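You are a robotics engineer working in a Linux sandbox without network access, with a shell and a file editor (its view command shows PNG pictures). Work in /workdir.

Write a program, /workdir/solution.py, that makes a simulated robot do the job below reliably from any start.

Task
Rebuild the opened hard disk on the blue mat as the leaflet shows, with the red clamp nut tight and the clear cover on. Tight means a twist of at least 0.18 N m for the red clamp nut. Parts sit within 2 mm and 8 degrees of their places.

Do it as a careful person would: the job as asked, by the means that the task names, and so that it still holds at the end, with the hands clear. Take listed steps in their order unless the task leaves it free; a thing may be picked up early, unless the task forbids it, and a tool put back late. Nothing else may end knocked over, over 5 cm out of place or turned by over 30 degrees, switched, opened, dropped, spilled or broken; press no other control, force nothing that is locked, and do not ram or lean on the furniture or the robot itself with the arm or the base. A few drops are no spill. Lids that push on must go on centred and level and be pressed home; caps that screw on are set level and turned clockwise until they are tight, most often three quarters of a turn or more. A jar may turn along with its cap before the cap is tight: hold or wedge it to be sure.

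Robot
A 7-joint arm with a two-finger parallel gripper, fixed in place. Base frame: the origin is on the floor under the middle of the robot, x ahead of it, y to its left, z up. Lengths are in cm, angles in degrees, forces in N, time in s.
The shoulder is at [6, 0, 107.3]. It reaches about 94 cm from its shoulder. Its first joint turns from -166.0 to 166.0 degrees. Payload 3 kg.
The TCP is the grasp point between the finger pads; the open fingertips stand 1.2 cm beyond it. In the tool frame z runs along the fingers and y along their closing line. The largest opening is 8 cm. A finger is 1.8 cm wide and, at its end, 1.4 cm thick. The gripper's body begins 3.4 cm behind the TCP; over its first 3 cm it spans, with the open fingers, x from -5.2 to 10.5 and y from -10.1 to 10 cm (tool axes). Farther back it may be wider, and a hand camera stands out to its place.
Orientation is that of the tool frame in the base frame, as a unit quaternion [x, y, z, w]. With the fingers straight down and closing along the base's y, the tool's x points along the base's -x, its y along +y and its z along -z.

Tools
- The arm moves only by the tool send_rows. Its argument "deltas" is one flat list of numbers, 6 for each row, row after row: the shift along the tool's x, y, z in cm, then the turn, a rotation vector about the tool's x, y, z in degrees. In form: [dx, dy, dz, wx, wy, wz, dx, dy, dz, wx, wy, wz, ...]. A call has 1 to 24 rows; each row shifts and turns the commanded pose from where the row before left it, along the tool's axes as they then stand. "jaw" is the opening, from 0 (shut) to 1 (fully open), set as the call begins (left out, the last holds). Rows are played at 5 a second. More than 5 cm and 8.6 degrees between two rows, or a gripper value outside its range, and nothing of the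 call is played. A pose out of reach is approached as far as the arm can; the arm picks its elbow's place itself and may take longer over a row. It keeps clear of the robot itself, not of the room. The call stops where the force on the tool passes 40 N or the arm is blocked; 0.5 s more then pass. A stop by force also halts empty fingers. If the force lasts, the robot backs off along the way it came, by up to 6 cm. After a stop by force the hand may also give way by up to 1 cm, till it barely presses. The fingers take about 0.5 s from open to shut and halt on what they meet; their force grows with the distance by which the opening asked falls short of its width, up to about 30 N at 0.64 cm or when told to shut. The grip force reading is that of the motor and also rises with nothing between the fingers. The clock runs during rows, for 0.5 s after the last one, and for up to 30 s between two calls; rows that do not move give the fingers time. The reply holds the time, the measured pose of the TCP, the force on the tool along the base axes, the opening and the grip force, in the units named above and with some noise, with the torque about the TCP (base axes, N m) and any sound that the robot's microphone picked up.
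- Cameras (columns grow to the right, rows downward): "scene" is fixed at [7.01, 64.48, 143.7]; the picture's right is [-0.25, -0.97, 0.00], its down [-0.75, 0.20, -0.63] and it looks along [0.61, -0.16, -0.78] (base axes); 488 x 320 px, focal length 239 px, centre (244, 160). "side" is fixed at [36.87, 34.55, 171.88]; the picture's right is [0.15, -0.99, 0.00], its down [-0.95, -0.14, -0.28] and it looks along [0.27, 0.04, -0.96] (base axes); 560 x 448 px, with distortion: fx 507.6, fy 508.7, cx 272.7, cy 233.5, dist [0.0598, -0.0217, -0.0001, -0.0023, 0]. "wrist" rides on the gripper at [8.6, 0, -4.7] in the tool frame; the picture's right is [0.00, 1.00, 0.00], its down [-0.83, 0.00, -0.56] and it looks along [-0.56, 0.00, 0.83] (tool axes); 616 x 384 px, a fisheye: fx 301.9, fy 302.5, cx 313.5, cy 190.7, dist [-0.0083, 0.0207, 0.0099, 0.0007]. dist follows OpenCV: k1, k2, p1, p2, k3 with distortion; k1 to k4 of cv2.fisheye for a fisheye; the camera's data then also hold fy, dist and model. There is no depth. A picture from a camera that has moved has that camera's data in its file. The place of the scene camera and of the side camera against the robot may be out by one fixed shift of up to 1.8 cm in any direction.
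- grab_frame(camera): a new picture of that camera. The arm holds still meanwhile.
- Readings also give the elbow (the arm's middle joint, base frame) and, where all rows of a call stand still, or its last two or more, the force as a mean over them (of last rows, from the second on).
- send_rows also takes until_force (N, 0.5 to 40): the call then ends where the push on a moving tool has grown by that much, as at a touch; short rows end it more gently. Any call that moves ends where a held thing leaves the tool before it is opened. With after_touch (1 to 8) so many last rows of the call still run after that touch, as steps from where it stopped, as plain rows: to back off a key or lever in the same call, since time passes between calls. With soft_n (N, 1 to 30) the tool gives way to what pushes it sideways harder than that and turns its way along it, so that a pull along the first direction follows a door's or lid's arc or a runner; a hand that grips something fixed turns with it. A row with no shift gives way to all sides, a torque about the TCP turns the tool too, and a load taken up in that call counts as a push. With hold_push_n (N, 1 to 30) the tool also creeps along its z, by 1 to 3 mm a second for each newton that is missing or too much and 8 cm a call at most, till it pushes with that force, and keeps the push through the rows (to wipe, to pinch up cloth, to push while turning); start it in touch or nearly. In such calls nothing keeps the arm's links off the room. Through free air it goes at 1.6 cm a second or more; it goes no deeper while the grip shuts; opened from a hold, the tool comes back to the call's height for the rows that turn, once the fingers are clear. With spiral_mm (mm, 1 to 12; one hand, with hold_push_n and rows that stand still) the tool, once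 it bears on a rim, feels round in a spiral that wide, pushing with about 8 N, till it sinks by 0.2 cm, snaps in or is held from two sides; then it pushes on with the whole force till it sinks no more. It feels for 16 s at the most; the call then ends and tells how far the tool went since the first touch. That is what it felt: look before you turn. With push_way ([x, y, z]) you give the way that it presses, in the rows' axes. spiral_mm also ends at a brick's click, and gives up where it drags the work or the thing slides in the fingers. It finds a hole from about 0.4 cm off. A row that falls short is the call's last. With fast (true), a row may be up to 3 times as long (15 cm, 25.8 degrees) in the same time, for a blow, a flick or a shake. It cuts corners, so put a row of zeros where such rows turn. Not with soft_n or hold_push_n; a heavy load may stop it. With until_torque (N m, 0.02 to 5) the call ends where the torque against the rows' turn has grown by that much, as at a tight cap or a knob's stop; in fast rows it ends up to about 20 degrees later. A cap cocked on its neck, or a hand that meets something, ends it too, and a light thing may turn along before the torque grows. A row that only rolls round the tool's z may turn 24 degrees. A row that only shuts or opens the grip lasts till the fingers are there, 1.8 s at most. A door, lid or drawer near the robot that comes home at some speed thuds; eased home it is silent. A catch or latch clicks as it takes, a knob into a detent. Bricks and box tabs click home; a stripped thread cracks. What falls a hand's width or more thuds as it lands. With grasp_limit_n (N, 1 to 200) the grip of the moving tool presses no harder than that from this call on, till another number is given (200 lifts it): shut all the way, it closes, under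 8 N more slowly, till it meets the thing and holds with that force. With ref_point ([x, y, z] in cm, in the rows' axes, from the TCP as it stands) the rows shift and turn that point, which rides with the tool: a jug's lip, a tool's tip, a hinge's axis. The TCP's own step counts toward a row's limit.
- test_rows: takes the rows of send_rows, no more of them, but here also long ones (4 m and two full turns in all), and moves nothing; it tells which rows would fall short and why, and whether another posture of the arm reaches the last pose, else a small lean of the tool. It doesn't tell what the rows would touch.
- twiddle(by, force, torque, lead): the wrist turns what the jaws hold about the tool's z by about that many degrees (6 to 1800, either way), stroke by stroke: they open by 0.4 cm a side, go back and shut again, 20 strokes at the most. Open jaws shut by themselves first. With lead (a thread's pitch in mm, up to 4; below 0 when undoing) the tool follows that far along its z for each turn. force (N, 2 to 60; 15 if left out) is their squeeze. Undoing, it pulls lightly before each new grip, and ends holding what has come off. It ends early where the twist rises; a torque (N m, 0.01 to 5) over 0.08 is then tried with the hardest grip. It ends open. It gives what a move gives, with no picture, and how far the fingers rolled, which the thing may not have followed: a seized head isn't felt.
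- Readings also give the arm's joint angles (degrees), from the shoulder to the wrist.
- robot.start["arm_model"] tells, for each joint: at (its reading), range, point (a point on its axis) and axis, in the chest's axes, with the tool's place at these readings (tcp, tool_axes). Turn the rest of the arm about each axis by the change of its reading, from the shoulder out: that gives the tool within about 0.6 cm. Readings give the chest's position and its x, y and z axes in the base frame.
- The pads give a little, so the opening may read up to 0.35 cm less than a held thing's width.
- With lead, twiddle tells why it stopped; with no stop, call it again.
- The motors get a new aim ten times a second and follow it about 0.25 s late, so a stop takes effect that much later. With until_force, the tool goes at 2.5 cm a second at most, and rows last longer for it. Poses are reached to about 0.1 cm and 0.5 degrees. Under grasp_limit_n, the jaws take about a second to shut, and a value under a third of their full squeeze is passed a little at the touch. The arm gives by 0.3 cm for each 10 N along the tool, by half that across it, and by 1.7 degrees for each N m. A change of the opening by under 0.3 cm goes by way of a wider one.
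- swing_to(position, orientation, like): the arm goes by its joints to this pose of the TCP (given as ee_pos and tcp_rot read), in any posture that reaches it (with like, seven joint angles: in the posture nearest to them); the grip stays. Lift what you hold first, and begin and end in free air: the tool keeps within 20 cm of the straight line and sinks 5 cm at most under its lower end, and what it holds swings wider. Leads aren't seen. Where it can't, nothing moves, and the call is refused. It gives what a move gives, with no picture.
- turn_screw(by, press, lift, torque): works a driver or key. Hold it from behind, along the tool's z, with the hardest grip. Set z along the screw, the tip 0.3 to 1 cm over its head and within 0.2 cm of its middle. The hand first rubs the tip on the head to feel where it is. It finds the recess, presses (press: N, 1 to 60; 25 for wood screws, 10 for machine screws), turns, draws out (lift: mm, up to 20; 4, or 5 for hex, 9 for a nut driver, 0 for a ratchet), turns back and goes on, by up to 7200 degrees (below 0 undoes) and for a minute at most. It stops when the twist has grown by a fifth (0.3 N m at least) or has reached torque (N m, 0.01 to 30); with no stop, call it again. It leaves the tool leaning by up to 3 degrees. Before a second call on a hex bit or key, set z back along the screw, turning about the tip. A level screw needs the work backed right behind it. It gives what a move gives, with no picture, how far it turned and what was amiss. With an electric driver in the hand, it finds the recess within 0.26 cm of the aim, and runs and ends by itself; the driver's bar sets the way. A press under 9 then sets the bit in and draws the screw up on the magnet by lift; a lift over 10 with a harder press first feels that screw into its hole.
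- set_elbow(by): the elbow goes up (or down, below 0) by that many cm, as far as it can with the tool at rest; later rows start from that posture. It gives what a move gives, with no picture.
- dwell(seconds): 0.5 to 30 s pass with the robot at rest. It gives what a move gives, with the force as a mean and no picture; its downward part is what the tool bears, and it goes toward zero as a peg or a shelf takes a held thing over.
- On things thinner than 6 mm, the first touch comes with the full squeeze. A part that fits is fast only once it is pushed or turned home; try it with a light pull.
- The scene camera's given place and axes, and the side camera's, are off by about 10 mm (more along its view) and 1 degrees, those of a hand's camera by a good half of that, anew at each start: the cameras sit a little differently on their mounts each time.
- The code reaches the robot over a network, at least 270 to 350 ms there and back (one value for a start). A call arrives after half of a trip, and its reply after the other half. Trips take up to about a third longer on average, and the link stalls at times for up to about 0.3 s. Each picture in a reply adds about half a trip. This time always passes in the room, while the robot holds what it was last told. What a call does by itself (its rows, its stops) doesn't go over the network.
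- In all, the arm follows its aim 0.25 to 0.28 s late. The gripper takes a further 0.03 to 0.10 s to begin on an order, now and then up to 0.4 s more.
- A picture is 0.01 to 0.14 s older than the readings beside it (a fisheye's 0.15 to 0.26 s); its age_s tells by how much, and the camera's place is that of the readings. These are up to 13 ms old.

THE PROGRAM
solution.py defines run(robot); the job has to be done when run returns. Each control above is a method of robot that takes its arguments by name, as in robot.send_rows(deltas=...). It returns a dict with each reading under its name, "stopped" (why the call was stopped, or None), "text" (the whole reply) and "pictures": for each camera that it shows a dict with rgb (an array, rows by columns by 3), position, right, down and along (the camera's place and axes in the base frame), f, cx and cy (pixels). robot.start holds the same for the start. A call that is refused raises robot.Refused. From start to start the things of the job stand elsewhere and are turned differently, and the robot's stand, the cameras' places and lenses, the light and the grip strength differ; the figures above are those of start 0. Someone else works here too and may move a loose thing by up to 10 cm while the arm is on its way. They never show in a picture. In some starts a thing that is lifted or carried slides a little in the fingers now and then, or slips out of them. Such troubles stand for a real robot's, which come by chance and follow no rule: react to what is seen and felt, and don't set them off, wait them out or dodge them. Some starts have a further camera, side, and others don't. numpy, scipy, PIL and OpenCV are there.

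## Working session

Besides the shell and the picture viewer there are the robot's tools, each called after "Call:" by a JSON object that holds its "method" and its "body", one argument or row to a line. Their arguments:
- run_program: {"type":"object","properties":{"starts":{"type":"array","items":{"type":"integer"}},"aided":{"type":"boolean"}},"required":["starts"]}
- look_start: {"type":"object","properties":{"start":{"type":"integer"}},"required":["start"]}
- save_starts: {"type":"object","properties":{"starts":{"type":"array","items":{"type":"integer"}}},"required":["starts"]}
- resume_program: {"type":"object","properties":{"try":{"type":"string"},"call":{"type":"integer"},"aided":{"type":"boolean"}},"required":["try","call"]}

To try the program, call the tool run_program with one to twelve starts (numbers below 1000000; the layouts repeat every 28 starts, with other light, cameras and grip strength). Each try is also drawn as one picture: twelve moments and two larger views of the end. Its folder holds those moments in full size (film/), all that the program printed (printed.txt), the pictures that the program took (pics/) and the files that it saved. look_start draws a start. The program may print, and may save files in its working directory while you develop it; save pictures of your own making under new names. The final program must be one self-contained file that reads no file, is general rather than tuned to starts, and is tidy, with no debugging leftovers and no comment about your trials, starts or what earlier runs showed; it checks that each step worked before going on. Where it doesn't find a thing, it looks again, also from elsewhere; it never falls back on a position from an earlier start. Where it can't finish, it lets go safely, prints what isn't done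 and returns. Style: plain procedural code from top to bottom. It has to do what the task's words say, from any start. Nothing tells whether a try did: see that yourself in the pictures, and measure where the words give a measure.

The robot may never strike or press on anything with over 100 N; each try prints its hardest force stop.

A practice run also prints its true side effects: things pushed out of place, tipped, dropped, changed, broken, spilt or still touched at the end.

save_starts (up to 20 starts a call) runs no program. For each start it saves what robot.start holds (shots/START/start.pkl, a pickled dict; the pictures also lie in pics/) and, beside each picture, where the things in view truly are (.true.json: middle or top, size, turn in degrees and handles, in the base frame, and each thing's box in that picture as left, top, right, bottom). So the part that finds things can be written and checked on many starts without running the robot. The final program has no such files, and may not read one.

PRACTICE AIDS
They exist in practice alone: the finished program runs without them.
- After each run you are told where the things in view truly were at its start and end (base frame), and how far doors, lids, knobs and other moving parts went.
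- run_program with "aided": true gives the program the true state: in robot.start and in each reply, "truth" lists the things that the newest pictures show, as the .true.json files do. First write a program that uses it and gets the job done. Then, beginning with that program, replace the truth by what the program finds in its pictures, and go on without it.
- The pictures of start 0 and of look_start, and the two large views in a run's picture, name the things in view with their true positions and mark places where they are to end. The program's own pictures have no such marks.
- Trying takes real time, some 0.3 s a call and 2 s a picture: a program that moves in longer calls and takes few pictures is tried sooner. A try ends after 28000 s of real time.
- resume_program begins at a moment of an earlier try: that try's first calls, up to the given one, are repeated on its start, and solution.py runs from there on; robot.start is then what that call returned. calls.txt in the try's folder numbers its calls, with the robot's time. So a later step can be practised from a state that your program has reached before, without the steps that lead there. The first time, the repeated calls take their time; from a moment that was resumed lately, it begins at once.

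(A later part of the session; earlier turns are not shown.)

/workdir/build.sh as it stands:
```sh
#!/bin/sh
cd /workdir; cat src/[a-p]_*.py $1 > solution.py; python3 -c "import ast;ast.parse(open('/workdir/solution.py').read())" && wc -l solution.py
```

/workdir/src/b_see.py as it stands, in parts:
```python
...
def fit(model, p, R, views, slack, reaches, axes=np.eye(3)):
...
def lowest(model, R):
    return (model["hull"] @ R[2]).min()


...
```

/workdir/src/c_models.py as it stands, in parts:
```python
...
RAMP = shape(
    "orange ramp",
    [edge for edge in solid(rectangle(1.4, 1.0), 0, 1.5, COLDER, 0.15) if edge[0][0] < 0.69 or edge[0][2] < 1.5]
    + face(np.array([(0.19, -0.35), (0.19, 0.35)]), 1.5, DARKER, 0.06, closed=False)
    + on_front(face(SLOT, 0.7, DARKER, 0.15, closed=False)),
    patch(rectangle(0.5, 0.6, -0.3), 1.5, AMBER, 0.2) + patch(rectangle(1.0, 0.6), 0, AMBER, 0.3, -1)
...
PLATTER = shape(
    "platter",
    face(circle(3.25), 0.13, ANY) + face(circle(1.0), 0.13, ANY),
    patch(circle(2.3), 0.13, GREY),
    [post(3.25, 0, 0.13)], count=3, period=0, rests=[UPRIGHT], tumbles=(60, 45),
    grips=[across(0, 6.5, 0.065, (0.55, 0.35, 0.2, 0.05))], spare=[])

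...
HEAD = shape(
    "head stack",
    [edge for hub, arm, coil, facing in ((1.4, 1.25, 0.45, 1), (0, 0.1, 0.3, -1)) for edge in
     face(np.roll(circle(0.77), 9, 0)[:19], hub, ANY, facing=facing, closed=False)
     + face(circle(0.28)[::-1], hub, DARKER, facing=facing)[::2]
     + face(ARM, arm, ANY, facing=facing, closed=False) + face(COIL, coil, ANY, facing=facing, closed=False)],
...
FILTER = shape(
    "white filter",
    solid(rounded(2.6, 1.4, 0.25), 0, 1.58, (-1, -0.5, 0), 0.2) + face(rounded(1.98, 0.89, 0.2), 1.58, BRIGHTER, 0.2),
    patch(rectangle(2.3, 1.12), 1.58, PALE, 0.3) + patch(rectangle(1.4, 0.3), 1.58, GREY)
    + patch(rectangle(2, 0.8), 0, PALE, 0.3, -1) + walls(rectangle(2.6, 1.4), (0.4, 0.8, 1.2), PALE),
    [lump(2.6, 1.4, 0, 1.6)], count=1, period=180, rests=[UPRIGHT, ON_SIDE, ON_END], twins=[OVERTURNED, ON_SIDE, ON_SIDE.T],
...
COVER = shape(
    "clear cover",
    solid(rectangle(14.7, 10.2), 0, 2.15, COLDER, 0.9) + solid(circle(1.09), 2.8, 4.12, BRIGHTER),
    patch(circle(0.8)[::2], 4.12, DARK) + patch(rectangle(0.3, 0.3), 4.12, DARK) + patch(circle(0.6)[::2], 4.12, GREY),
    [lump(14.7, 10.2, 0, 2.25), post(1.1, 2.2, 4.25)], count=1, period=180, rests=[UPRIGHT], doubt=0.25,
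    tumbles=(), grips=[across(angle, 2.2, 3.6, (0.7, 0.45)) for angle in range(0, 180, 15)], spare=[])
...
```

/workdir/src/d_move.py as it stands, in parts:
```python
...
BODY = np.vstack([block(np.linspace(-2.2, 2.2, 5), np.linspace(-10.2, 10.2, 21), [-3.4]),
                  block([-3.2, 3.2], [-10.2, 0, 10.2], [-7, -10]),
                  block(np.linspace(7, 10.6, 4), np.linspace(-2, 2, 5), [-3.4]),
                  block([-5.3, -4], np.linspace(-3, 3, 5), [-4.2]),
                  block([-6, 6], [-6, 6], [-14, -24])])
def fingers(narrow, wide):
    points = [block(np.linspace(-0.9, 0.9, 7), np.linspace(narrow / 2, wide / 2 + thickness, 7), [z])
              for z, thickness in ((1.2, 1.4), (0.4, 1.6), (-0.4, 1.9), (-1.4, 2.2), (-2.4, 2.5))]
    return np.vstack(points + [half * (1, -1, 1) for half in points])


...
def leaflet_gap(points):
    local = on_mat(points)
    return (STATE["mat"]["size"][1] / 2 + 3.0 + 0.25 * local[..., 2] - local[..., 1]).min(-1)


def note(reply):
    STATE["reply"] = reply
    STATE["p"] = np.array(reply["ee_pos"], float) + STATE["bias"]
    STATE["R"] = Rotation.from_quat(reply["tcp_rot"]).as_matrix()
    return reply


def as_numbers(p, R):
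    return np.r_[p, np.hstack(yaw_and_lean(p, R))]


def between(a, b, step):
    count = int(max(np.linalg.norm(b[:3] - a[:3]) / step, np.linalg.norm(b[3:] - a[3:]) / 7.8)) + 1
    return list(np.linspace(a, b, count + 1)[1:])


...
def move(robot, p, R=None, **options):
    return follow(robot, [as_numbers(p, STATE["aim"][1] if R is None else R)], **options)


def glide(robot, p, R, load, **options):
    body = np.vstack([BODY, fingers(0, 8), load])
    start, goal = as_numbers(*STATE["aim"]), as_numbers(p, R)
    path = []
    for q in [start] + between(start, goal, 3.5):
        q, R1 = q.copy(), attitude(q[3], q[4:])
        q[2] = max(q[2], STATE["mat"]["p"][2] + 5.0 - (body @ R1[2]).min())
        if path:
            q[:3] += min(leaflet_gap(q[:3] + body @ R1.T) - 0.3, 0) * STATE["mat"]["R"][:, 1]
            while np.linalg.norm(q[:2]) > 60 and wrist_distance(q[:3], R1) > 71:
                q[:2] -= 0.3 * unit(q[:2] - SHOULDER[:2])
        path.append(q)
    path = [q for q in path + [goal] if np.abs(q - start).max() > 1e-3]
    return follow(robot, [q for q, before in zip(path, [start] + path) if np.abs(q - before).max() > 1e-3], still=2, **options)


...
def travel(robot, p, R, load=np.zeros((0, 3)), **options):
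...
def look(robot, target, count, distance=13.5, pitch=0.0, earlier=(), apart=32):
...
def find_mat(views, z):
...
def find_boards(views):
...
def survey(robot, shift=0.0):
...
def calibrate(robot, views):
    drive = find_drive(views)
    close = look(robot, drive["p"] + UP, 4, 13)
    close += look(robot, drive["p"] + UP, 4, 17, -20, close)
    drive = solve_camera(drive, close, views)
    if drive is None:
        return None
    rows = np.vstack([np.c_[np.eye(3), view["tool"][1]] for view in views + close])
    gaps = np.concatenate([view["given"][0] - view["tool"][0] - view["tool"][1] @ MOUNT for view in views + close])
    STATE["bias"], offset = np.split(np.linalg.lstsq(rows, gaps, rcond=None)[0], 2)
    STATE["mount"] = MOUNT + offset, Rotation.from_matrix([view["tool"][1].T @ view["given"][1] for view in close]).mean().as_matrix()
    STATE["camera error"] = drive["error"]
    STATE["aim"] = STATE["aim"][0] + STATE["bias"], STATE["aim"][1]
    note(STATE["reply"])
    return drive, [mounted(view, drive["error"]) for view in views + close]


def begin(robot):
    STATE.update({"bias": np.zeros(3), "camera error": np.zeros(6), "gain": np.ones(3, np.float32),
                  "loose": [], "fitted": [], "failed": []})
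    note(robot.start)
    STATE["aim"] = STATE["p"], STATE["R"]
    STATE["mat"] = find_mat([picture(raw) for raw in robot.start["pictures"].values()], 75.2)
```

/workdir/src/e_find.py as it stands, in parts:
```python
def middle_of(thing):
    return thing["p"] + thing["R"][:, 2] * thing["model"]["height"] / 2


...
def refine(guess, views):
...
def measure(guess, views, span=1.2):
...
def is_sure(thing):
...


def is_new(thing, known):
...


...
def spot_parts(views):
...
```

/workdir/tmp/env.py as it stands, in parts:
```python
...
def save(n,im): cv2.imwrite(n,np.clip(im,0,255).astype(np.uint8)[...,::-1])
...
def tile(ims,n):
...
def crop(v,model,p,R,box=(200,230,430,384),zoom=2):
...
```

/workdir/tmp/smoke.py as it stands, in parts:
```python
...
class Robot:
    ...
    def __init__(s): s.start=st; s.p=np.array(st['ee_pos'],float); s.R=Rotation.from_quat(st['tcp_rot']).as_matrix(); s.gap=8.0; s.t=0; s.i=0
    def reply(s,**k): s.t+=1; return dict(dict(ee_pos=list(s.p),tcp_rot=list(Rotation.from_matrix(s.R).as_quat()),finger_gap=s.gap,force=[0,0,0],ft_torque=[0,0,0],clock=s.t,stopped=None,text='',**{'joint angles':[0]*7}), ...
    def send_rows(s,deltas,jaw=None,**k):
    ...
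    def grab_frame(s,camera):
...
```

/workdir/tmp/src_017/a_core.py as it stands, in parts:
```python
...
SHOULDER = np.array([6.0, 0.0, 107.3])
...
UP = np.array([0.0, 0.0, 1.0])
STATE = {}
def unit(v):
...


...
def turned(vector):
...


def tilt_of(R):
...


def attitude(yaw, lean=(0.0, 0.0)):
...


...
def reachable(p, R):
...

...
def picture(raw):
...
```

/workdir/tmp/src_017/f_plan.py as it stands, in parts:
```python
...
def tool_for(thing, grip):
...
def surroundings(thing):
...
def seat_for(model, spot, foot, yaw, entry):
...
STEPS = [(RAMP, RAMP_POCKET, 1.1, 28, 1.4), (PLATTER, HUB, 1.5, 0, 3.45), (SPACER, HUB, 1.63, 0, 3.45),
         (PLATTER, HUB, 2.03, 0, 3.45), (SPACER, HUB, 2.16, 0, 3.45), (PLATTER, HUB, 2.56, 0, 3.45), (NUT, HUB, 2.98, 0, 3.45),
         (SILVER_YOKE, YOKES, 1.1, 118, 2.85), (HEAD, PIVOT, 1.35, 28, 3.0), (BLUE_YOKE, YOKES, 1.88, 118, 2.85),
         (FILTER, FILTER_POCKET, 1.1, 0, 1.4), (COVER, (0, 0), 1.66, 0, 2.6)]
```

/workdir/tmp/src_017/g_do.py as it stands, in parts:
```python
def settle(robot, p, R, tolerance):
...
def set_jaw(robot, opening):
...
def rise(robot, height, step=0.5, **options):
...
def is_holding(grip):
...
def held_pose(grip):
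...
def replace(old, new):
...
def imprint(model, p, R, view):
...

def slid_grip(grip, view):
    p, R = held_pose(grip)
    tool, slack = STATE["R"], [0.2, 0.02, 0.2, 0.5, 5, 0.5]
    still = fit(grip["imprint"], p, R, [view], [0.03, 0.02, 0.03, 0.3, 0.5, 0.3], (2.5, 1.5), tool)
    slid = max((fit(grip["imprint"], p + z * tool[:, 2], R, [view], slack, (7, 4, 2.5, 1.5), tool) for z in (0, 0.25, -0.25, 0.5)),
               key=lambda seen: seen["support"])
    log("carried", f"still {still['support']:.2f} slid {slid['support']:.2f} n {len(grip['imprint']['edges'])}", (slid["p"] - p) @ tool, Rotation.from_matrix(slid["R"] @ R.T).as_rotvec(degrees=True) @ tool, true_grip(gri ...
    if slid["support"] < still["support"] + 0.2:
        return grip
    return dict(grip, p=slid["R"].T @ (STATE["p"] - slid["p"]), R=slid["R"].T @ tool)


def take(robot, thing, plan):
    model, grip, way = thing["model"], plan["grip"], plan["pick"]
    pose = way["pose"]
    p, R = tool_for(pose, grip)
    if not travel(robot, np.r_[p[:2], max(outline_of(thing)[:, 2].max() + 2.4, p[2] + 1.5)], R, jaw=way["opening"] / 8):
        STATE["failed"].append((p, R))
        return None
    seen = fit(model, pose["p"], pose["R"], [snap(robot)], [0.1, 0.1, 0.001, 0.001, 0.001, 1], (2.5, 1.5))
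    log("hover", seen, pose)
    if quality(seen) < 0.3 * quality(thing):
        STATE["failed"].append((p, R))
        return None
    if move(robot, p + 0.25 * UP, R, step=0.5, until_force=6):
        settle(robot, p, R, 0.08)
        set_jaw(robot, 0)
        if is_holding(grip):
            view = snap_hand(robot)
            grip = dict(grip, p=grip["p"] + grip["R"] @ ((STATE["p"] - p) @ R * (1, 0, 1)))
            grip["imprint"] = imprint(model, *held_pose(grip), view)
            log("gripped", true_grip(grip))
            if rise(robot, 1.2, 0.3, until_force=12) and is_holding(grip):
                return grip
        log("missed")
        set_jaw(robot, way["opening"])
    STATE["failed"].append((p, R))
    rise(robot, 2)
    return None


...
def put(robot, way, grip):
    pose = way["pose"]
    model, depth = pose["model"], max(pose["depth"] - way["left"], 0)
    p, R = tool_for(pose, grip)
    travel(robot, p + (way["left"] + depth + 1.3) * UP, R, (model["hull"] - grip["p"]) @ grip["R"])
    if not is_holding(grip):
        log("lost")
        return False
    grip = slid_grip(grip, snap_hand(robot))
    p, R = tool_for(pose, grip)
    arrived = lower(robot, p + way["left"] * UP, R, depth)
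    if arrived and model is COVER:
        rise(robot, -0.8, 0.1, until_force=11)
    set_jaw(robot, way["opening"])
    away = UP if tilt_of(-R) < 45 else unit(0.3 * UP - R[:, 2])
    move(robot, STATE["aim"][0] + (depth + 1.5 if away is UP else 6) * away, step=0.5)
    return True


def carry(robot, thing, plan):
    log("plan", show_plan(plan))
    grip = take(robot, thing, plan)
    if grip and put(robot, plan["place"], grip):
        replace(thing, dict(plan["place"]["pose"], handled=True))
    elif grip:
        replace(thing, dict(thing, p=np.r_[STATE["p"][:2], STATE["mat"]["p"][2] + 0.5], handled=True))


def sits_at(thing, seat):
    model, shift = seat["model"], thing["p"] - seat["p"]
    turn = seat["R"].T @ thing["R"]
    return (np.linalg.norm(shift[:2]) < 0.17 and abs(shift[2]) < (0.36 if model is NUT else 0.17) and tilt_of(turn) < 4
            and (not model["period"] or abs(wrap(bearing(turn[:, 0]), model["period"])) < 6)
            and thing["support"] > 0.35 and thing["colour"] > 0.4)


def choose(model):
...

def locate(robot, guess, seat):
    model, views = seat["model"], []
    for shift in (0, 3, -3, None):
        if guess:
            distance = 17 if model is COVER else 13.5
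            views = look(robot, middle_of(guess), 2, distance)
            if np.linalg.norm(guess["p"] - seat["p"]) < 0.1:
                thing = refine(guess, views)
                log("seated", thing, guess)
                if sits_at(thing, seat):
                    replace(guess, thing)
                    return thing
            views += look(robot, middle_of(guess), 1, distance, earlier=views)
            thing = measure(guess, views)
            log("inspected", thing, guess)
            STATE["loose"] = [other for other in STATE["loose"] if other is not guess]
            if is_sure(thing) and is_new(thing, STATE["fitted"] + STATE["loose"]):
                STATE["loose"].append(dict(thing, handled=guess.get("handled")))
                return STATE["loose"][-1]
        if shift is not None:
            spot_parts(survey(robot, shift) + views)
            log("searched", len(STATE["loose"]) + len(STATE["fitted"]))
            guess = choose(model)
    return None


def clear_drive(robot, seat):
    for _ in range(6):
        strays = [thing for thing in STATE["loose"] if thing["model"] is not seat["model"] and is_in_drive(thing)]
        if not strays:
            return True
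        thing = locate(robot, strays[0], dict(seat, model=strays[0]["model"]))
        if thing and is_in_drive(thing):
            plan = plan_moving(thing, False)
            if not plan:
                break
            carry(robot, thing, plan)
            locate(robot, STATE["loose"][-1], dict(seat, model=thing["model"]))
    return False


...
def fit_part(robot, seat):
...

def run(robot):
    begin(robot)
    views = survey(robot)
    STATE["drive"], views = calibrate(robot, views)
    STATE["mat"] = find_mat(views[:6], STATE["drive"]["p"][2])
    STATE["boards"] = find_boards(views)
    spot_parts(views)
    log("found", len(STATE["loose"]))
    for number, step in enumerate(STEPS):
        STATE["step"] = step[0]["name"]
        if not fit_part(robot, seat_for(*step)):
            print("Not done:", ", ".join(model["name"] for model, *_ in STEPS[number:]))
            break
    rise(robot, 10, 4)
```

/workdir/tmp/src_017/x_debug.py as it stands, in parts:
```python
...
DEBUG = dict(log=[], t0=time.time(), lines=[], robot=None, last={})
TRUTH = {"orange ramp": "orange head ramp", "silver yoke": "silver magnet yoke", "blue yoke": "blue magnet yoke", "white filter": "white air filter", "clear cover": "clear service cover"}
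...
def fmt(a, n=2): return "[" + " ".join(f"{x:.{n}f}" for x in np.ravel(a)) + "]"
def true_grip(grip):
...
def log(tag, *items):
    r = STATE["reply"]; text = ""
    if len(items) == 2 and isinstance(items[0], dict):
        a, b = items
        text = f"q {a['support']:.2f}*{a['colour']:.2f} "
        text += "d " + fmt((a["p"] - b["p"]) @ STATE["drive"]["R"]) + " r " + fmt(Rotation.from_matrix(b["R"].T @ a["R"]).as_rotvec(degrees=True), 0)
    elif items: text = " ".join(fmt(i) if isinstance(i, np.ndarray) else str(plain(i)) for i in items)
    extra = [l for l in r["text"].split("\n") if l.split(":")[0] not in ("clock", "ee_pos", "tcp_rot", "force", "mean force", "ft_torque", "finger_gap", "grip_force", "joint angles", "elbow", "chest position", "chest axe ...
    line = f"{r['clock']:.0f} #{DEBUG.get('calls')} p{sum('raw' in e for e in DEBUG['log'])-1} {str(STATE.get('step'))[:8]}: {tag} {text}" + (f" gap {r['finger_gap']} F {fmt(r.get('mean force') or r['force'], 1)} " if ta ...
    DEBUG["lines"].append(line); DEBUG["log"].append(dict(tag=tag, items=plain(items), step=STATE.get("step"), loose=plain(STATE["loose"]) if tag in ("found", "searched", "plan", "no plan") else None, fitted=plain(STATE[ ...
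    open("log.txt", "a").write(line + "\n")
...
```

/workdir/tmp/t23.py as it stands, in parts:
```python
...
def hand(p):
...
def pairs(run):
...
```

```bash
cd /workdir; grep "clear co" runs/017_start125/log.txt | cut -c1-220 | head -12; grep -h -E "clear co: (gripped|carried)" runs/01[67]*/log.txt | cut -c1-150; python3 - <<'E'
exec(open('/workdir/tmp/env.py').read())
exec(open('/workdir/tmp/t23.py').read().split("if __name__")[0])
ims=[]
for run in ('017_start125','017_start105'):
  for model,g,pa,pb in [x for x in pairs(run) if x[0] is COVER]:
    v=hand(pa); imp=imprint(model,*held_pose(g),v); ims.append(crop(v,imp,*held_pose(g),(0,130,616,384),1.25)); v=hand(pb); p,R=held_pose(g); ims.append(crop(v,imp,p,R,(0,130,616,384),1.25))
save('tmp/a.png',tile(ims,2))
E
```

```text
922 #426 p133 clear co: inspected q 0.60*0.90 d [-0.02 -0.02 0.09] r [-0 0 -0] 
922 #426 p133 clear co: plan clear fit 0.7(0.2 0.3 0.1) w2.2 L0.00 lean 0/0 tilt 0 
929 #428 p134 clear co: hover q 0.58*1.00 d [-0.02 0.04 -0.00] r [-0 -0 0] 
936 #433 p135 clear co: gripped TRUE [0.09 -0.06 -0.03] tilt -0 gap 2.14 F [-0.2 0.0 0.2] 
941 #435 p135 clear co: lost  gap 0.02 F [-2.3 2.2 0.4] 
950 #441 p138 clear co: inspected q 0.07*0.78 d [-1.69 -0.05 -0.44] r [-0 -0 1] 
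974 #453 p144 clear co: searched 12 
1017 #459 p147 clear co: inspected q 0.45*0.88 d [0.00 -0.01 0.06] r [0 0 1] 
1017 #459 p147 clear co: plan clear fit 0.2(0.1 0.0 0.0) w2.2 L0.00 lean 0/0 tilt 0 
1042 #461 p148 clear co: hover q 0.48*1.00 d [0.02 -0.02 0.00] r [0 -0 0] 
1049 #466 p149 clear co: gripped TRUE [0.03 0.04 -0.10] tilt 3 gap 2.16 F [0.0 -0.1 0.0] 
1054 #469 p150 clear co: carried still 0.18 slid 0.59 n 29 [0.18 0.00 -0.16] [0.07 -9.66 0.01] TRUE [0.21 -0.04 0.33] tilt 2 gap 2.13 F [0.5 0.0 -1.4] 
767 #371 p117 clear co: gripped TRUE [0.06 -0.00 -0.06] tilt -0 gap 2.19 F [-0.2 0.3 1.3] 
773 #374 p118 clear co: carried still 0.52 slid 0.52 n 35 [0.02 -0.00 0.02] [-0.03 -0.12 -0.01] TRUE [0.10 0.09 -0.03] tilt -0 gap 2.19 F [0.0 0.1 -0.
790 #362 p108 clear co: gripped TRUE [-0.06 -0.04 -0.07] tilt -0 gap 2.15 F [0.3 -0.5 1.1] 
796 #365 p109 clear co: carried still 0.32 slid 0.32 n 49 [0.01 0.00 -0.02] [0.11 0.10 0.01] TRUE [0.01 -0.09 -0.12] tilt -0 gap 2.15 F [-0.1 0.0 -1.1
720 #332 p108 clear co: gripped TRUE [-0.02 0.00 -0.04] tilt -0 gap 2.12 F [-0.2 -0.1 0.1] 
726 #335 p109 clear co: carried still 0.25 slid 0.25 n 39 [0.01 -0.00 0.01] [-0.12 0.05 -0.00] TRUE [0.03 -0.01 -0.06] tilt -0 gap 2.12 F [0.0 -0.1 -1
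925 #420 p129 clear co: gripped TRUE [0.13 -0.03 -0.09] tilt -0 gap 2.14 F [0.1 0.1 0.3] 
930 #423 p130 clear co: carried still 0.39 slid 0.41 n 49 [0.01 -0.00 0.00] [0.18 0.20 -0.18] TRUE [0.05 -0.03 -0.16] tilt -0 gap 2.14 F [0.1 -0.2 -1.
934 #414 p135 clear co: gripped TRUE [-0.04 -0.12 -0.11] tilt -0 gap 2.15 F [0.3 0.1 0.1] 
940 #417 p136 clear co: carried still 0.50 slid 0.51 n 56 [-0.00 -0.00 0.00] [0.04 0.08 0.05] TRUE [-0.06 -0.08 -0.11] tilt -1 gap 2.15 F [0.2 0.0 -1.
738 #332 p108 clear co: gripped TRUE [0.15 0.07 -0.06] tilt -0 gap 2.15 F [-0.2 0.0 0.5] 
743 #335 p109 clear co: carried still 0.53 slid 0.53 n 55 [-0.02 0.00 0.01] [0.02 -0.28 0.03] TRUE [0.08 0.03 -0.08] tilt -0 gap 2.15 F [-0.5 0.3 -1.2
936 #433 p135 clear co: gripped TRUE [0.09 -0.06 -0.03] tilt -0 gap 2.14 F [-0.2 0.0 0.2] 
1049 #466 p149 clear co: gripped TRUE [0.03 0.04 -0.10] tilt 3 gap 2.16 F [0.0 -0.1 0.0] 
1054 #469 p150 clear co: carried still 0.18 slid 0.59 n 29 [0.18 0.00 -0.16] [0.07 -9.66 0.01] TRUE [0.21 -0.04 0.33] tilt 2 gap 2.13 F [0.5 0.0 -1.4]
872 #389 p122 clear co: gripped TRUE [0.08 0.04 -0.09] tilt -0 gap 2.14 F [0.0 0.1 0.3] 
878 #392 p123 clear co: carried still 0.51 slid 0.52 n 38 [-0.09 0.00 -0.00] [-0.14 -1.12 -0.04] TRUE [0.15 0.10 -0.11] tilt -0 gap 2.14 F [-0.1 -0.1 
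857 #378 p117 clear co: gripped TRUE [0.02 -0.01 -0.04] tilt -0 gap 2.15 F [-0.0 -0.0 0.1] 
862 #381 p118 clear co: carried still 0.45 slid 0.48 n 41 [-0.04 0.01 0.03] [-0.22 -0.10 0.04] TRUE [0.09 -0.01 -0.11] tilt -0 gap 2.15 F [0.1 0.3 -1.
```

View /workdir/tmp/a.png

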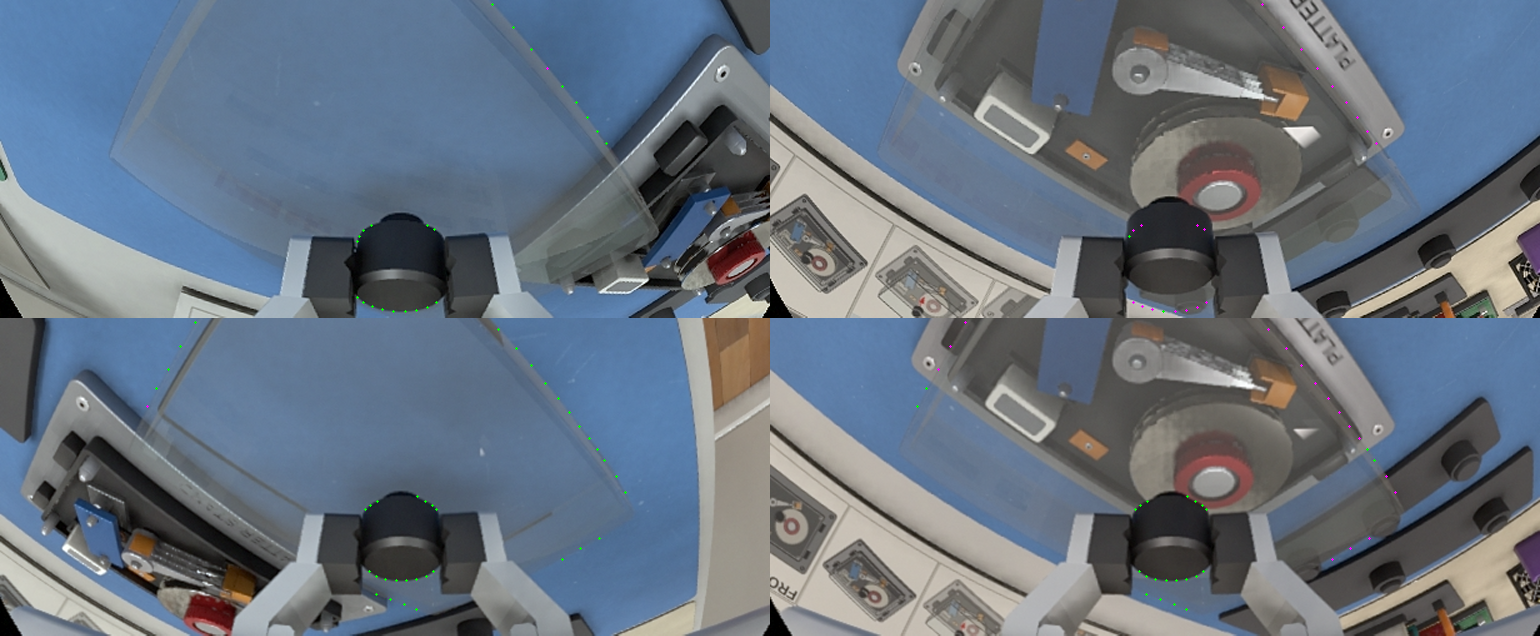

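```bash
cd /workdir; python3 - <<'E'
p='src/c_models.py'; s=open(p).read()
s=s.replace("(0.55, 0.35, 0.2, 0.05)","(0.55, 0.35, 0.2, 0.0)").replace("doubt=0.25","doubt=0.22")
open(p,'w').write(s)
p='src/d_move.py'; s=open(p).read()
s=s.replace("    for q in [start] + between(start, goal, 3.5):","    for q in [start] + between(start, goal, 2.5 if len(load) else 3.5):")
s=s[:s.index('def begin(')].rstrip()+'\n'
open(p,'w').write(s)
p='src/g_do.py'; s=open(p).read()
a=s.index('def slid_grip('); b=s.index('def take(')
s=s[:a]+'''def slid_grip(grip, view):
    p, R = held_pose(grip)
    still = fit(grip["imprint"], p, R, [view], [0.02, 0.02, 0.03, 0.3, 0.3, 0.3], (2.5, 1.5))
    slid = max((fit(grip["imprint"], p - sag * UP, R, [view], [0.02, 0.02, 0.2, 0.3, 0.3, 0.3], (5, 3, 2, 1.5))
                for sag in (0.15, 0.35, 0.55, 0.75)), key=lambda seen: seen["support"])
    log("carried", f"still {still['support']:.2f} slid {slid['support']:.2f} n {len(grip['imprint']['edges'])}", slid["p"] - p, true_grip(grip))
    if slid["support"] < still["support"] + 0.12:
        return grip
    return dict(grip, p=grip["p"] + R[2] * (p - slid["p"])[2])


'''+s[b:]
s=s.replace('''        settle(robot, p, R, 0.08)
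        set_jaw(robot, 0)
''','''        settle(robot, p, R, 0.08)
        if model is PLATTER and (p + 1.2 * R[:, 2] - pose["p"]) @ pose["R"][:, 2] > 0:
            rise(robot, -0.3, 0.05, until_force=3)
        set_jaw(robot, 0)
''')
s=s.replace('''    travel(robot, p + (way["left"] + depth + 1.3) * UP, R, (model["hull"] - grip["p"]) @ grip["R"])
    if not is_holding(grip):
        log("lost")
        return False
''','''    for _ in range(2):
        arrived = travel(robot, p + (way["left"] + depth + 1.3) * UP, R, (model["hull"] - grip["p"]) @ grip["R"])
        if not is_holding(grip):
            log("lost")
            return False
        if arrived:
            break
        rise(robot, 3)
''')
s=s.replace('''        replace(thing, dict(thing, p=np.r_[STATE["p"][:2], STATE["mat"]["p"][2] + 0.5], handled=True))
''','''        back = (thing["p"] - STATE["p"])[:2]
        spot = STATE["p"][:2] + unit(back) * min(np.linalg.norm(back), 6)
        replace(thing, dict(thing, p=np.r_[spot, STATE["mat"]["p"][2] + 0.5 - lowest(thing["model"], thing["R"])], handled=True))
''')
s=s.replace('''            and thing["support"] > 0.35 and thing["colour"] > 0.4)''','''            and thing["support"] > (0.28 if model is COVER else 0.35) and thing["colour"] > 0.4)''')
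a=s.index('def locate('); b=s.index('def clear_drive(')
s=s[:a]+'''def inspect(robot, guess, seat):
    model, target = guess["model"], middle_of(guess)
    distance = 17 if model is COVER else 13.5
    views = look(robot, target, 2, distance)
    if np.linalg.norm(guess["p"] - seat["p"]) < 0.1:
        thing = refine(guess, views)
        log("seated", thing, guess)
        if sits_at(thing, seat):
            return thing, views
    views += look(robot, target, 1, distance, earlier=views)
    thing = measure(guess, views)
    log("inspected", thing, guess)
    if model in (RAMP, FILTER) and tilt_of(thing["R"]) > 45 and thing["colour"] > 0.7:
        views += look(robot, middle_of(thing), 4, distance, 20, apart=60)
        thing = measure(thing, views)
        log("all round", thing, guess)
    return (thing if is_sure(thing) and is_new(thing, surroundings(guess)) else None), views


def locate(robot, guess, seat):
    for shift in (0, 3, -3, None):
        views = []
        if guess:
            thing, views = inspect(robot, guess, seat)
            STATE["loose"] = [other for other in STATE["loose"] if other is not guess]
            if thing:
                STATE["loose"].append(dict(thing, handled=guess.get("handled")))
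                return STATE["loose"][-1]
        if shift is not None:
            spot_parts(survey(robot, shift) + views)
            log("searched", len(STATE["loose"]) + len(STATE["fitted"]))
            guess = choose(seat["model"])
    return None


'''+s[b:]
s=s.replace("if model in (RAMP, FILTER) and","if (model is RAMP or model is FILTER) and")
s=s[:s.index('def run(')]+'''def find_workplace(robot):
    pictures = list(robot.start["pictures"].values())
    for turn in (30, -60, 90, None):
        STATE["mat"] = find_mat([picture(raw) for raw in pictures], BENCH_HEIGHT)
        if STATE["mat"]:
            break
        if turn is None:
            return False
        move(robot, np.r_[STATE["p"][:2], BENCH_HEIGHT + 35])
        move(robot, SHOULDER + turned(turn * UP) @ (STATE["p"] - SHOULDER), turned(turn * UP) @ STATE["R"], still=2)
        pictures += [robot.grab_frame(camera=camera)["pictures"][camera] for camera in ("scene", "wrist")]
    for shift in (0, 3, -3):
        STATE["drive"], views = calibrate(robot, survey(robot, shift))
        if STATE["drive"]:
            height = STATE["drive"]["p"][2]
            STATE["mat"] = find_mat(views[:6], height) or dict(STATE["mat"], p=np.r_[STATE["mat"]["p"][:2], height])
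            STATE["boards"] = find_boards(views)
            spot_parts(views)
            log("found", len(STATE["loose"]))
            return True
    return False


def let_go(robot):
    STATE["aim"] = STATE["p"], STATE["R"]
    if STATE["reply"]["finger_gap"] > 0.5 and STATE["reply"]["grip_force"] > 8:
        rise(robot, STATE["mat"]["p"][2] - STATE["p"][2], until_force=4)
        set_jaw(robot, min(STATE["reply"]["finger_gap"] + 1, 8))
    rise(robot, 10, 2)


def run(robot):
    STATE.update({"bias": np.zeros(3), "camera error": np.zeros(6), "gain": np.ones(3, np.float32),
                  "loose": [], "fitted": [], "failed": []})
    note(robot.start)
    STATE["aim"] = STATE["p"], STATE["R"]
    try:
        if find_workplace(robot):
            for step in STEPS:
                STATE["step"] = step[0]["name"]
                if not fit_part(robot, seat_for(*step)):
                    break
        else:
            print("The drive on the blue mat was not found.")
    except robot.Refused as refusal:
        print("The robot refused a call:", refusal)
    let_go(robot)
    left = [model["name"] for model, *_ in STEPS[len(STATE["fitted"]):]]
    print("Not fitted: " + ", ".join(left) if left else "All parts are fitted, the nut is tight and the cover is on.")
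'''
open(p,'w').write(s)
p='src/d_move.py'; s=open(p).read()
s=s.replace('''    if drive is None:
        return None
    rows''','''    if drive is None:
        return None, views
    rows''')
open(p,'w').write(s)
p='src/a_core.py'; s=open(p).read()
s=s.replace("UP = np","BENCH_HEIGHT = 75.2\nUP = np",1)
open(p,'w').write(s)
p='src/x_debug.py'; s=open(p).read()
s=s.replace('''        text += "d " + fmt(''','''        ts = [t for t in DEBUG["last"].get("truth") or [] if t["name"] == TRUTH.get(a["model"]["name"], a["model"]["name"])]
        if ts:
            c = middle_of(a) - 0.88 * a["R"][:, 0] * (a["model"] is HEAD); t = min(ts, key=lambda t: np.linalg.norm(t["centre"] - c))
            if np.linalg.norm(t["centre"] - c) > 0.25 or abs(t["tilt"] - tilt_of(a["R"])) > 3 or t["tilt"] > 3: text += f"TRUE {fmt(t['centre'] - c, 1)} z {t['centre'][2]} tilt {t['tilt']}/{tilt_of(a['R']):.0f} "
        text += "d " + fmt(''')
open(p,'w').write(s)
open('src/x_drop.py','w').write('''
import os
NUMBER = int(os.getcwd().split("start")[-1]) if "start" in os.getcwd() else 0
RNG = np.random.default_rng(NUMBER)
DROPS = {0: [0, 1, 7, 10], 1: [0, 2, 8, 9, 11], 2: [3, 6, 7, 10, 11], 3: [0, 4, 5, 8, 9]}[NUMBER % 4]
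_put = put
def put(robot, way, grip):
    n = len(STATE["fitted"]); model = way["pose"]["model"]
    if n in DROPS and way["pose"]["depth"]:
        DROPS.remove(n); p, R = tool_for(way["pose"], grip); f = RNG.uniform(0.2, 1.0)
        load = (model["hull"] - grip["p"]) @ grip["R"]
        a, b = as_numbers(*STATE["aim"]), as_numbers(p + (way["pose"]["depth"] + 1.3) * UP, R); q = a + f * (b - a)
        tip = {"orange ramp": 45, "white filter": 45, "clear cover": 4, "platter": 8}.get(model["name"], 20) * RNG.uniform(0.3, 1)
        R1 = attitude(q[3], q[4:]); R2 = [R1 @ turned([0, s * tip, 0]) for s in RNG.permutation([1, -1])]
        R1 = next((r for r in R2 if reachable(q[:3] + 3 * UP, r) and leaflet_gap(q[:3] + BODY @ r.T) > 0), R1)
        q[2] = STATE["mat"]["p"][2] + 5.0 - (np.vstack([BODY, fingers(0, 8), load]) @ R1[2]).min()
        travel(robot, q[:3], R1, load); set_jaw(robot, min(grip["width"] + 1.5, 8)); rise(robot, 3); set_jaw(robot, 0); log("DROPPED", f"f {f:.2f} tip {tip:.0f}")
        return False
    return _put(robot, way, grip)
''')
E
./build.sh src/x_debug.py && time python3 tmp/smoke.py 016_start114 0; tail -5 /tmp/smoke/log.txt | cut -c1-200; grep -c . /tmp/smoke/log.txt
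```

```text
1274 solution.py
real 201 clock 316
300 #301 p107 clear co: hover q 0.56*1.00 d [-0.02 0.00 0.00] r [0 -0 0] 
304 #305 p108 clear co: gripped TRUE [0.00 0.07 -0.06] tilt -1 gap 2.12 F [0.0 0.0 0.0] 
307 #308 p109 clear co: carried still 0.14 slid 0.14 n 39 [-0.00 0.00 -0.01] TRUE [0.07 0.07 -0.10] tilt -1 gap 2.12 F [0.0 0.0 0.0] 
310 #310 p109 clear co: lowered [-0.00 -0.00 0.00] gap 2.12 F [0.0 0.0 0.0] 
316 #317 p111 clear co: seated q 0.43*1.00 d [-0.04 0.06 0.05] r [-0 0 -0] 
87Traceback (most recent call last):
  File "/workdir/tmp/smoke.py", line 21, in <module>
    G['run'](Robot()); print('MB',resource.getrusage(0).ru_maxrss//1024)
    ~~~~~~~~^^^^^^^^^
  File "<string>", line 1271, in run
  File "<string>", line 1217, in run
  File "<string>", line 1196, in let_go
KeyError: 'grip_force'

real	3m21.629s
user	3m17.946s
sys	0m3.489s
```

```bash
cd /workdir; sed -i 's/finger_gap=s.gap,/finger_gap=s.gap,grip_force=0,/' tmp/smoke.py; sed -i 's|^NUMBER = .*|NUMBER = int(os.getcwd().split("start")[-1].split("/")[0]) if "start" in os.getcwd() else os.getpid(); print(os.getcwd(), NUMBER)|' src/x_drop.py; ./build.sh "src/x_debug.py src/x_drop.py"; python3 -c "exec(open('solution.py').read())"
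```

```text
1293 solution.py
/workdir 5629
```

Call:
{"method": "run_program", "body": {
  "starts": [145,147,148,150],
  "aided": true
}}

```text
start 145: the program ran to its end; ended at 219 s after 78 calls; force stops 0; side effects: none; picture: runs/018_start145/film.png
truly, at the start (base frame, cm): platter middle [46.8, 58.4, 77.3], turned -43.0 degrees; spacer ring middle [52.7, 50.4, 77.2], turned -31.0 degrees; platter middle [40.3, 51.5, 77.3], turned -43.0 degrees; spacer ring middle [49.7, 45.3, 77.2], turned -31.0 degrees; platter middle [33.8, 44.6, 77.3], turned -43.0 degrees; orange head ramp middle [55.4, 33.0, 75.9], turned -55.0 degrees; silver magnet yoke middle [62.7, 22.5, 77.1], turned -54.0 degrees; head stack middle [66.7, 5.7, 75.9], turned -91.0 degrees; blue magnet yoke middle [65.2, 19.1, 76.9], turned -54.0 degrees; white air filter middle [51.0, 32.8, 76.0], turned 148.0 degrees; clear service cover middle [77.5, 28.5, 77.3], turned 43.0 degrees; red clamp nut middle [46.7, 40.3, 77.4], turned -31.0 degrees; platter board middle [40.3, 51.5, 76.4], turned -43.0 degrees; purple cache battery middle [23.0, 56.9, 77.3], turned -57.0 degrees; ring board middle [49.7, 45.3, 76.2], turned -31.0 degrees; orange boot stick middle [30.6, 66.1, 78.2], turned -45.0 degrees
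truly, at the end (base frame, cm): platter middle [46.8, 58.4, 77.3], turned -43.0 degrees; spacer ring middle [52.7, 50.4, 77.2], turned -31.0 degrees; platter middle [40.3, 51.5, 77.3], turned -43.0 degrees; spacer ring middle [49.7, 45.3, 77.2], turned -31.0 degrees; platter middle [33.8, 44.6, 77.3], turned -43.0 degrees; orange head ramp middle [56.7, 40.6, 76.8], turned -76.0 degrees; silver magnet yoke middle [62.7, 22.5, 77.1], turned -54.0 degrees; head stack middle [66.7, 5.7, 75.9], turned -91.0 degrees; blue magnet yoke middle [65.2, 19.1, 76.9], turned -54.0 degrees; white air filter middle [51.0, 32.8, 76.0], turned 148.0 degrees; clear service cover middle [77.5, 28.5, 77.3], turned 43.0 degrees; red clamp nut middle [46.7, 40.3, 77.4], turned -31.0 degrees; ring board middle [49.7, 45.3, 76.2], turned -31.0 degrees; platter board middle [40.3, 51.5, 76.4], turned -43.0 degrees; parts board middle [66.2, 17.7, 76.4], turned -54.0 degrees; leaflet middle [84.1, 61.4, 88.3], turned -47.0 degrees
/workdir/runs/018_start145 145
Not fitted: orange ramp, platter, spacer ring, platter, spacer ring, platter, red clamp nut, silver yoke, head stack, blue yoke, white filter, clear cover
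real 594 clock 219.0

start 147: the program ran to its end; ended at 811 s after 347 calls; force stops 0; side effects: none; picture: runs/018_start147/film.png
truly, at the start (base frame, cm): platter middle [6.6, 78.9, 77.3], turned 3.0 degrees; spacer ring middle [17.2, 69.9, 77.2], turned 16.0 degrees; platter middle [7.1, 69.5, 77.3], turned 3.0 degrees; spacer ring middle [18.8, 64.2, 77.2], turned 16.0 degrees; platter middle [7.7, 60.0, 77.3], turned 3.0 degrees; orange head ramp middle [36.1, 59.9, 75.9], turned 63.0 degrees; silver magnet yoke middle [46.7, 56.9, 77.1], turned 3.0 degrees; head stack middle [59.3, 55.3, 76.5], turned -125.0 degrees; blue magnet yoke middle [50.9, 57.1, 76.9], turned 3.0 degrees; white air filter middle [29.4, 61.7, 76.0], turned 41.0 degrees; clear service cover middle [52.7, 71.2, 77.3], turned -174.0 degrees; red clamp nut middle [20.4, 58.6, 77.4], turned 16.0 degrees; ring board middle [18.8, 64.2, 76.2], turned 16.0 degrees; purple cache battery middle [-9.0, 56.5, 77.3], turned -12.0 degrees; platter board middle [7.1, 69.5, 76.4], turned 3.0 degrees; black fan middle [-17.0, 56.5, 78.2], turned 10.0 degrees
truly, at the end (base frame, cm): platter middle [6.6, 78.9, 77.3], turned 3.0 degrees; spacer ring middle [21.6, 69.6, 75.9], turned -163.0 degrees; platter middle [28.8, 70.2, 77.3], turned 12.0 degrees; spacer ring middle [28.7, 70.2, 77.0], turned 16.0 degrees; platter middle [28.8, 70.2, 76.8], turned 11.0 degrees; orange head ramp middle [29.9, 66.3, 77.0], turned 28.0 degrees; silver magnet yoke middle [46.7, 56.9, 77.1], turned 3.0 degrees; head stack middle [59.3, 55.3, 76.5], turned -125.0 degrees; blue magnet yoke middle [50.9, 57.1, 76.9], turned 3.0 degrees; white air filter middle [29.4, 61.7,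 76.0], turned 41.0 degrees; clear service cover middle [52.7, 71.2, 77.3], turned -174.0 degrees; red clamp nut middle [20.4, 58.6, 77.4], turned 16.0 degrees; ring board middle [18.8, 64.2, 76.2], turned 16.0 degrees; platter board middle [7.1, 69.5, 76.4], turned 3.0 degrees; white dust filter middle [-7.9, 75.5, 78.8], turned 0.0 degrees; orange boot stick middle [-10.1, 68.4, 78.2], turned 0.0 degrees
/workdir/runs/018_start147 147
Not fitted: spacer ring, platter, red clamp nut, silver yoke, head stack, blue yoke, white filter, clear cover
real 1185 clock 811.2

start 148: the program ran to its end; ended at 1454 s after 556 calls; force stops 0; side effects: none; picture: runs/018_start148/film.png
truly, at the start (base frame, cm): platter middle [37.6, 64.1, 77.3], turned -43.0 degrees; spacer ring middle [37.1, 50.8, 77.2], turned -45.0 degrees; platter middle [31.1, 57.2, 77.3], turned -43.0 degrees; spacer ring middle [32.9, 46.6, 77.2], turned -45.0 degrees; platter middle [24.6, 50.2, 77.3], turned -43.0 degrees; orange head ramp middle [57.2, 48.2, 75.9], turned 58.0 degrees; silver magnet yoke middle [51.7, 18.8, 77.1], turned -46.0 degrees; head stack middle [51.8, 40.1, 77.0], turned 107.0 degrees; blue magnet yoke middle [54.6, 15.8, 76.9], turned -46.0 degrees; white air filter middle [42.9, 19.6, 76.0], turned -131.0 degrees; clear service cover middle [65.4, 32.5, 77.3], turned -124.0 degrees; red clamp nut middle [28.8, 42.5, 77.4], turned -45.0 degrees; ring board middle [32.9, 46.6, 76.2], turned -45.0 degrees; platter board middle [31.1, 57.2, 76.4], turned -43.0 degrees; parts board middle [55.7, 14.6, 76.4], turned -46.0 degrees; purple cache battery middle [12.4, 60.5, 77.3], turned -57.0 degrees
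truly, at the end (base frame, cm): platter middle [48.7, 43.5, 77.8], turned -110.0 degrees; spacer ring middle [48.7, 43.5, 77.6], turned -105.0 degrees; platter middle [48.7, 43.5, 77.3], turned -59.0 degrees; spacer ring middle [48.7, 43.5, 77.0], turned -61.0 degrees; platter middle [48.7, 43.5, 76.8], turned -58.0 degrees; orange head ramp middle [46.8, 40.0, 77.0], turned -18.0 degrees; silver magnet yoke middle [52.9, 37.7, 77.9], turned -2.0 degrees; head stack middle [46.9, 26.4, 75.9], turned 76.0 degrees; blue magnet yoke middle [54.6, 15.8, 76.9], turned -46.0 degrees; white air filter middle [42.9, 19.6, 76.0], turned -131.0 degrees; clear service cover middle [65.4, 32.5, 77.3], turned -124.0 degrees; red clamp nut middle [48.7, 43.5, 78.3], turned -125.0 degrees; ring board middle [32.9, 46.6, 76.2], turned -45.0 degrees; parts board middle [55.7, 14.6, 76.4], turned -46.0 degrees; platter board middle [31.1, 57.2, 76.4], turned -43.0 degrees; leaflet middle [65.0, 70.5, 88.3], turned -43.0 degrees
/workdir/runs/018_start148 148
Not fitted: silver yoke, head stack, blue yoke, white filter, clear cover
real 2068 clock 1453.5

start 150: the program ran to its end; ended at 803 s after 337 calls; force stops 0; side effects: none; picture: runs/018_start150/film.png
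truly, at the start (base frame, cm): platter middle [89.3, 18.2, 77.3], turned -87.0 degrees; spacer ring middle [82.8, 8.3, 77.2], turned -87.0 degrees; platter middle [79.8, 17.7, 77.3], turned -87.0 degrees; spacer ring middle [77.0, 8.0, 77.2], turned -87.0 degrees; platter middle [70.3, 17.2, 77.3], turned -87.0 degrees; orange head ramp middle [60.2, -3.0, 75.9], turned -73.0 degrees; silver magnet yoke middle [72.9, -21.2, 77.1], turned -99.0 degrees; head stack middle [59.0, -21.5, 75.9], turned -149.0 degrees; blue magnet yoke middle [72.3, -25.4, 76.9], turned -99.0 degrees; white air filter middle [67.6, -5.3, 76.0], turned -14.0 degrees; clear service cover middle [86.2, -27.1, 77.3], turned -105.0 degrees; red clamp nut middle [71.1, 7.7, 77.4], turned -87.0 degrees; parts board middle [72.0, -27.0, 76.4], turned -99.0 degrees; ring board middle [77.0, 8.0, 76.2], turned -87.0 degrees
truly, at the end (base frame, cm): platter middle [80.2, -3.7, 77.8], turned -117.0 degrees; spacer ring middle [80.2, -3.7, 77.6], turned -94.0 degrees; platter middle [80.2, -3.7, 77.3], turned -102.0 degrees; spacer ring middle [80.2, -3.7, 77.0], turned -95.0 degrees; platter middle [80.2, -3.7, 76.8], turned -95.0 degrees; orange head ramp middle [76.4, -4.8, 77.0], turned -62.0 degrees; silver magnet yoke middle [79.1, -13.0, 77.0], turned 90.0 degrees; head stack middle [59.0, -21.5, 75.9], turned -149.0 degrees; blue magnet yoke middle [72.3, -25.4, 76.9], turned -99.0 degrees; white air filter middle [67.6, -5.3, 76.0], turned -14.0 degrees; clear service cover middle [86.2, -27.1, 77.3], turned -105.0 degrees; red clamp nut middle [80.2, -3.7, 78.3], turned -156.0 degrees; parts board middle [72.0, -27.0, 76.4], turned -99.0 degrees; leaflet middle [110.4, -12.2, 88.3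], turned -98.0 degrees; small bare drive middle [83.5, -50.7, 77.0], turned -90.0 degrees; parts board middle [78.5, -50.7, 76.1], turned -90.0 degrees
/workdir/runs/018_start150 150
Not fitted: silver yoke, head stack, blue yoke, white filter, clear cover
real 1218 clock 803.1
```

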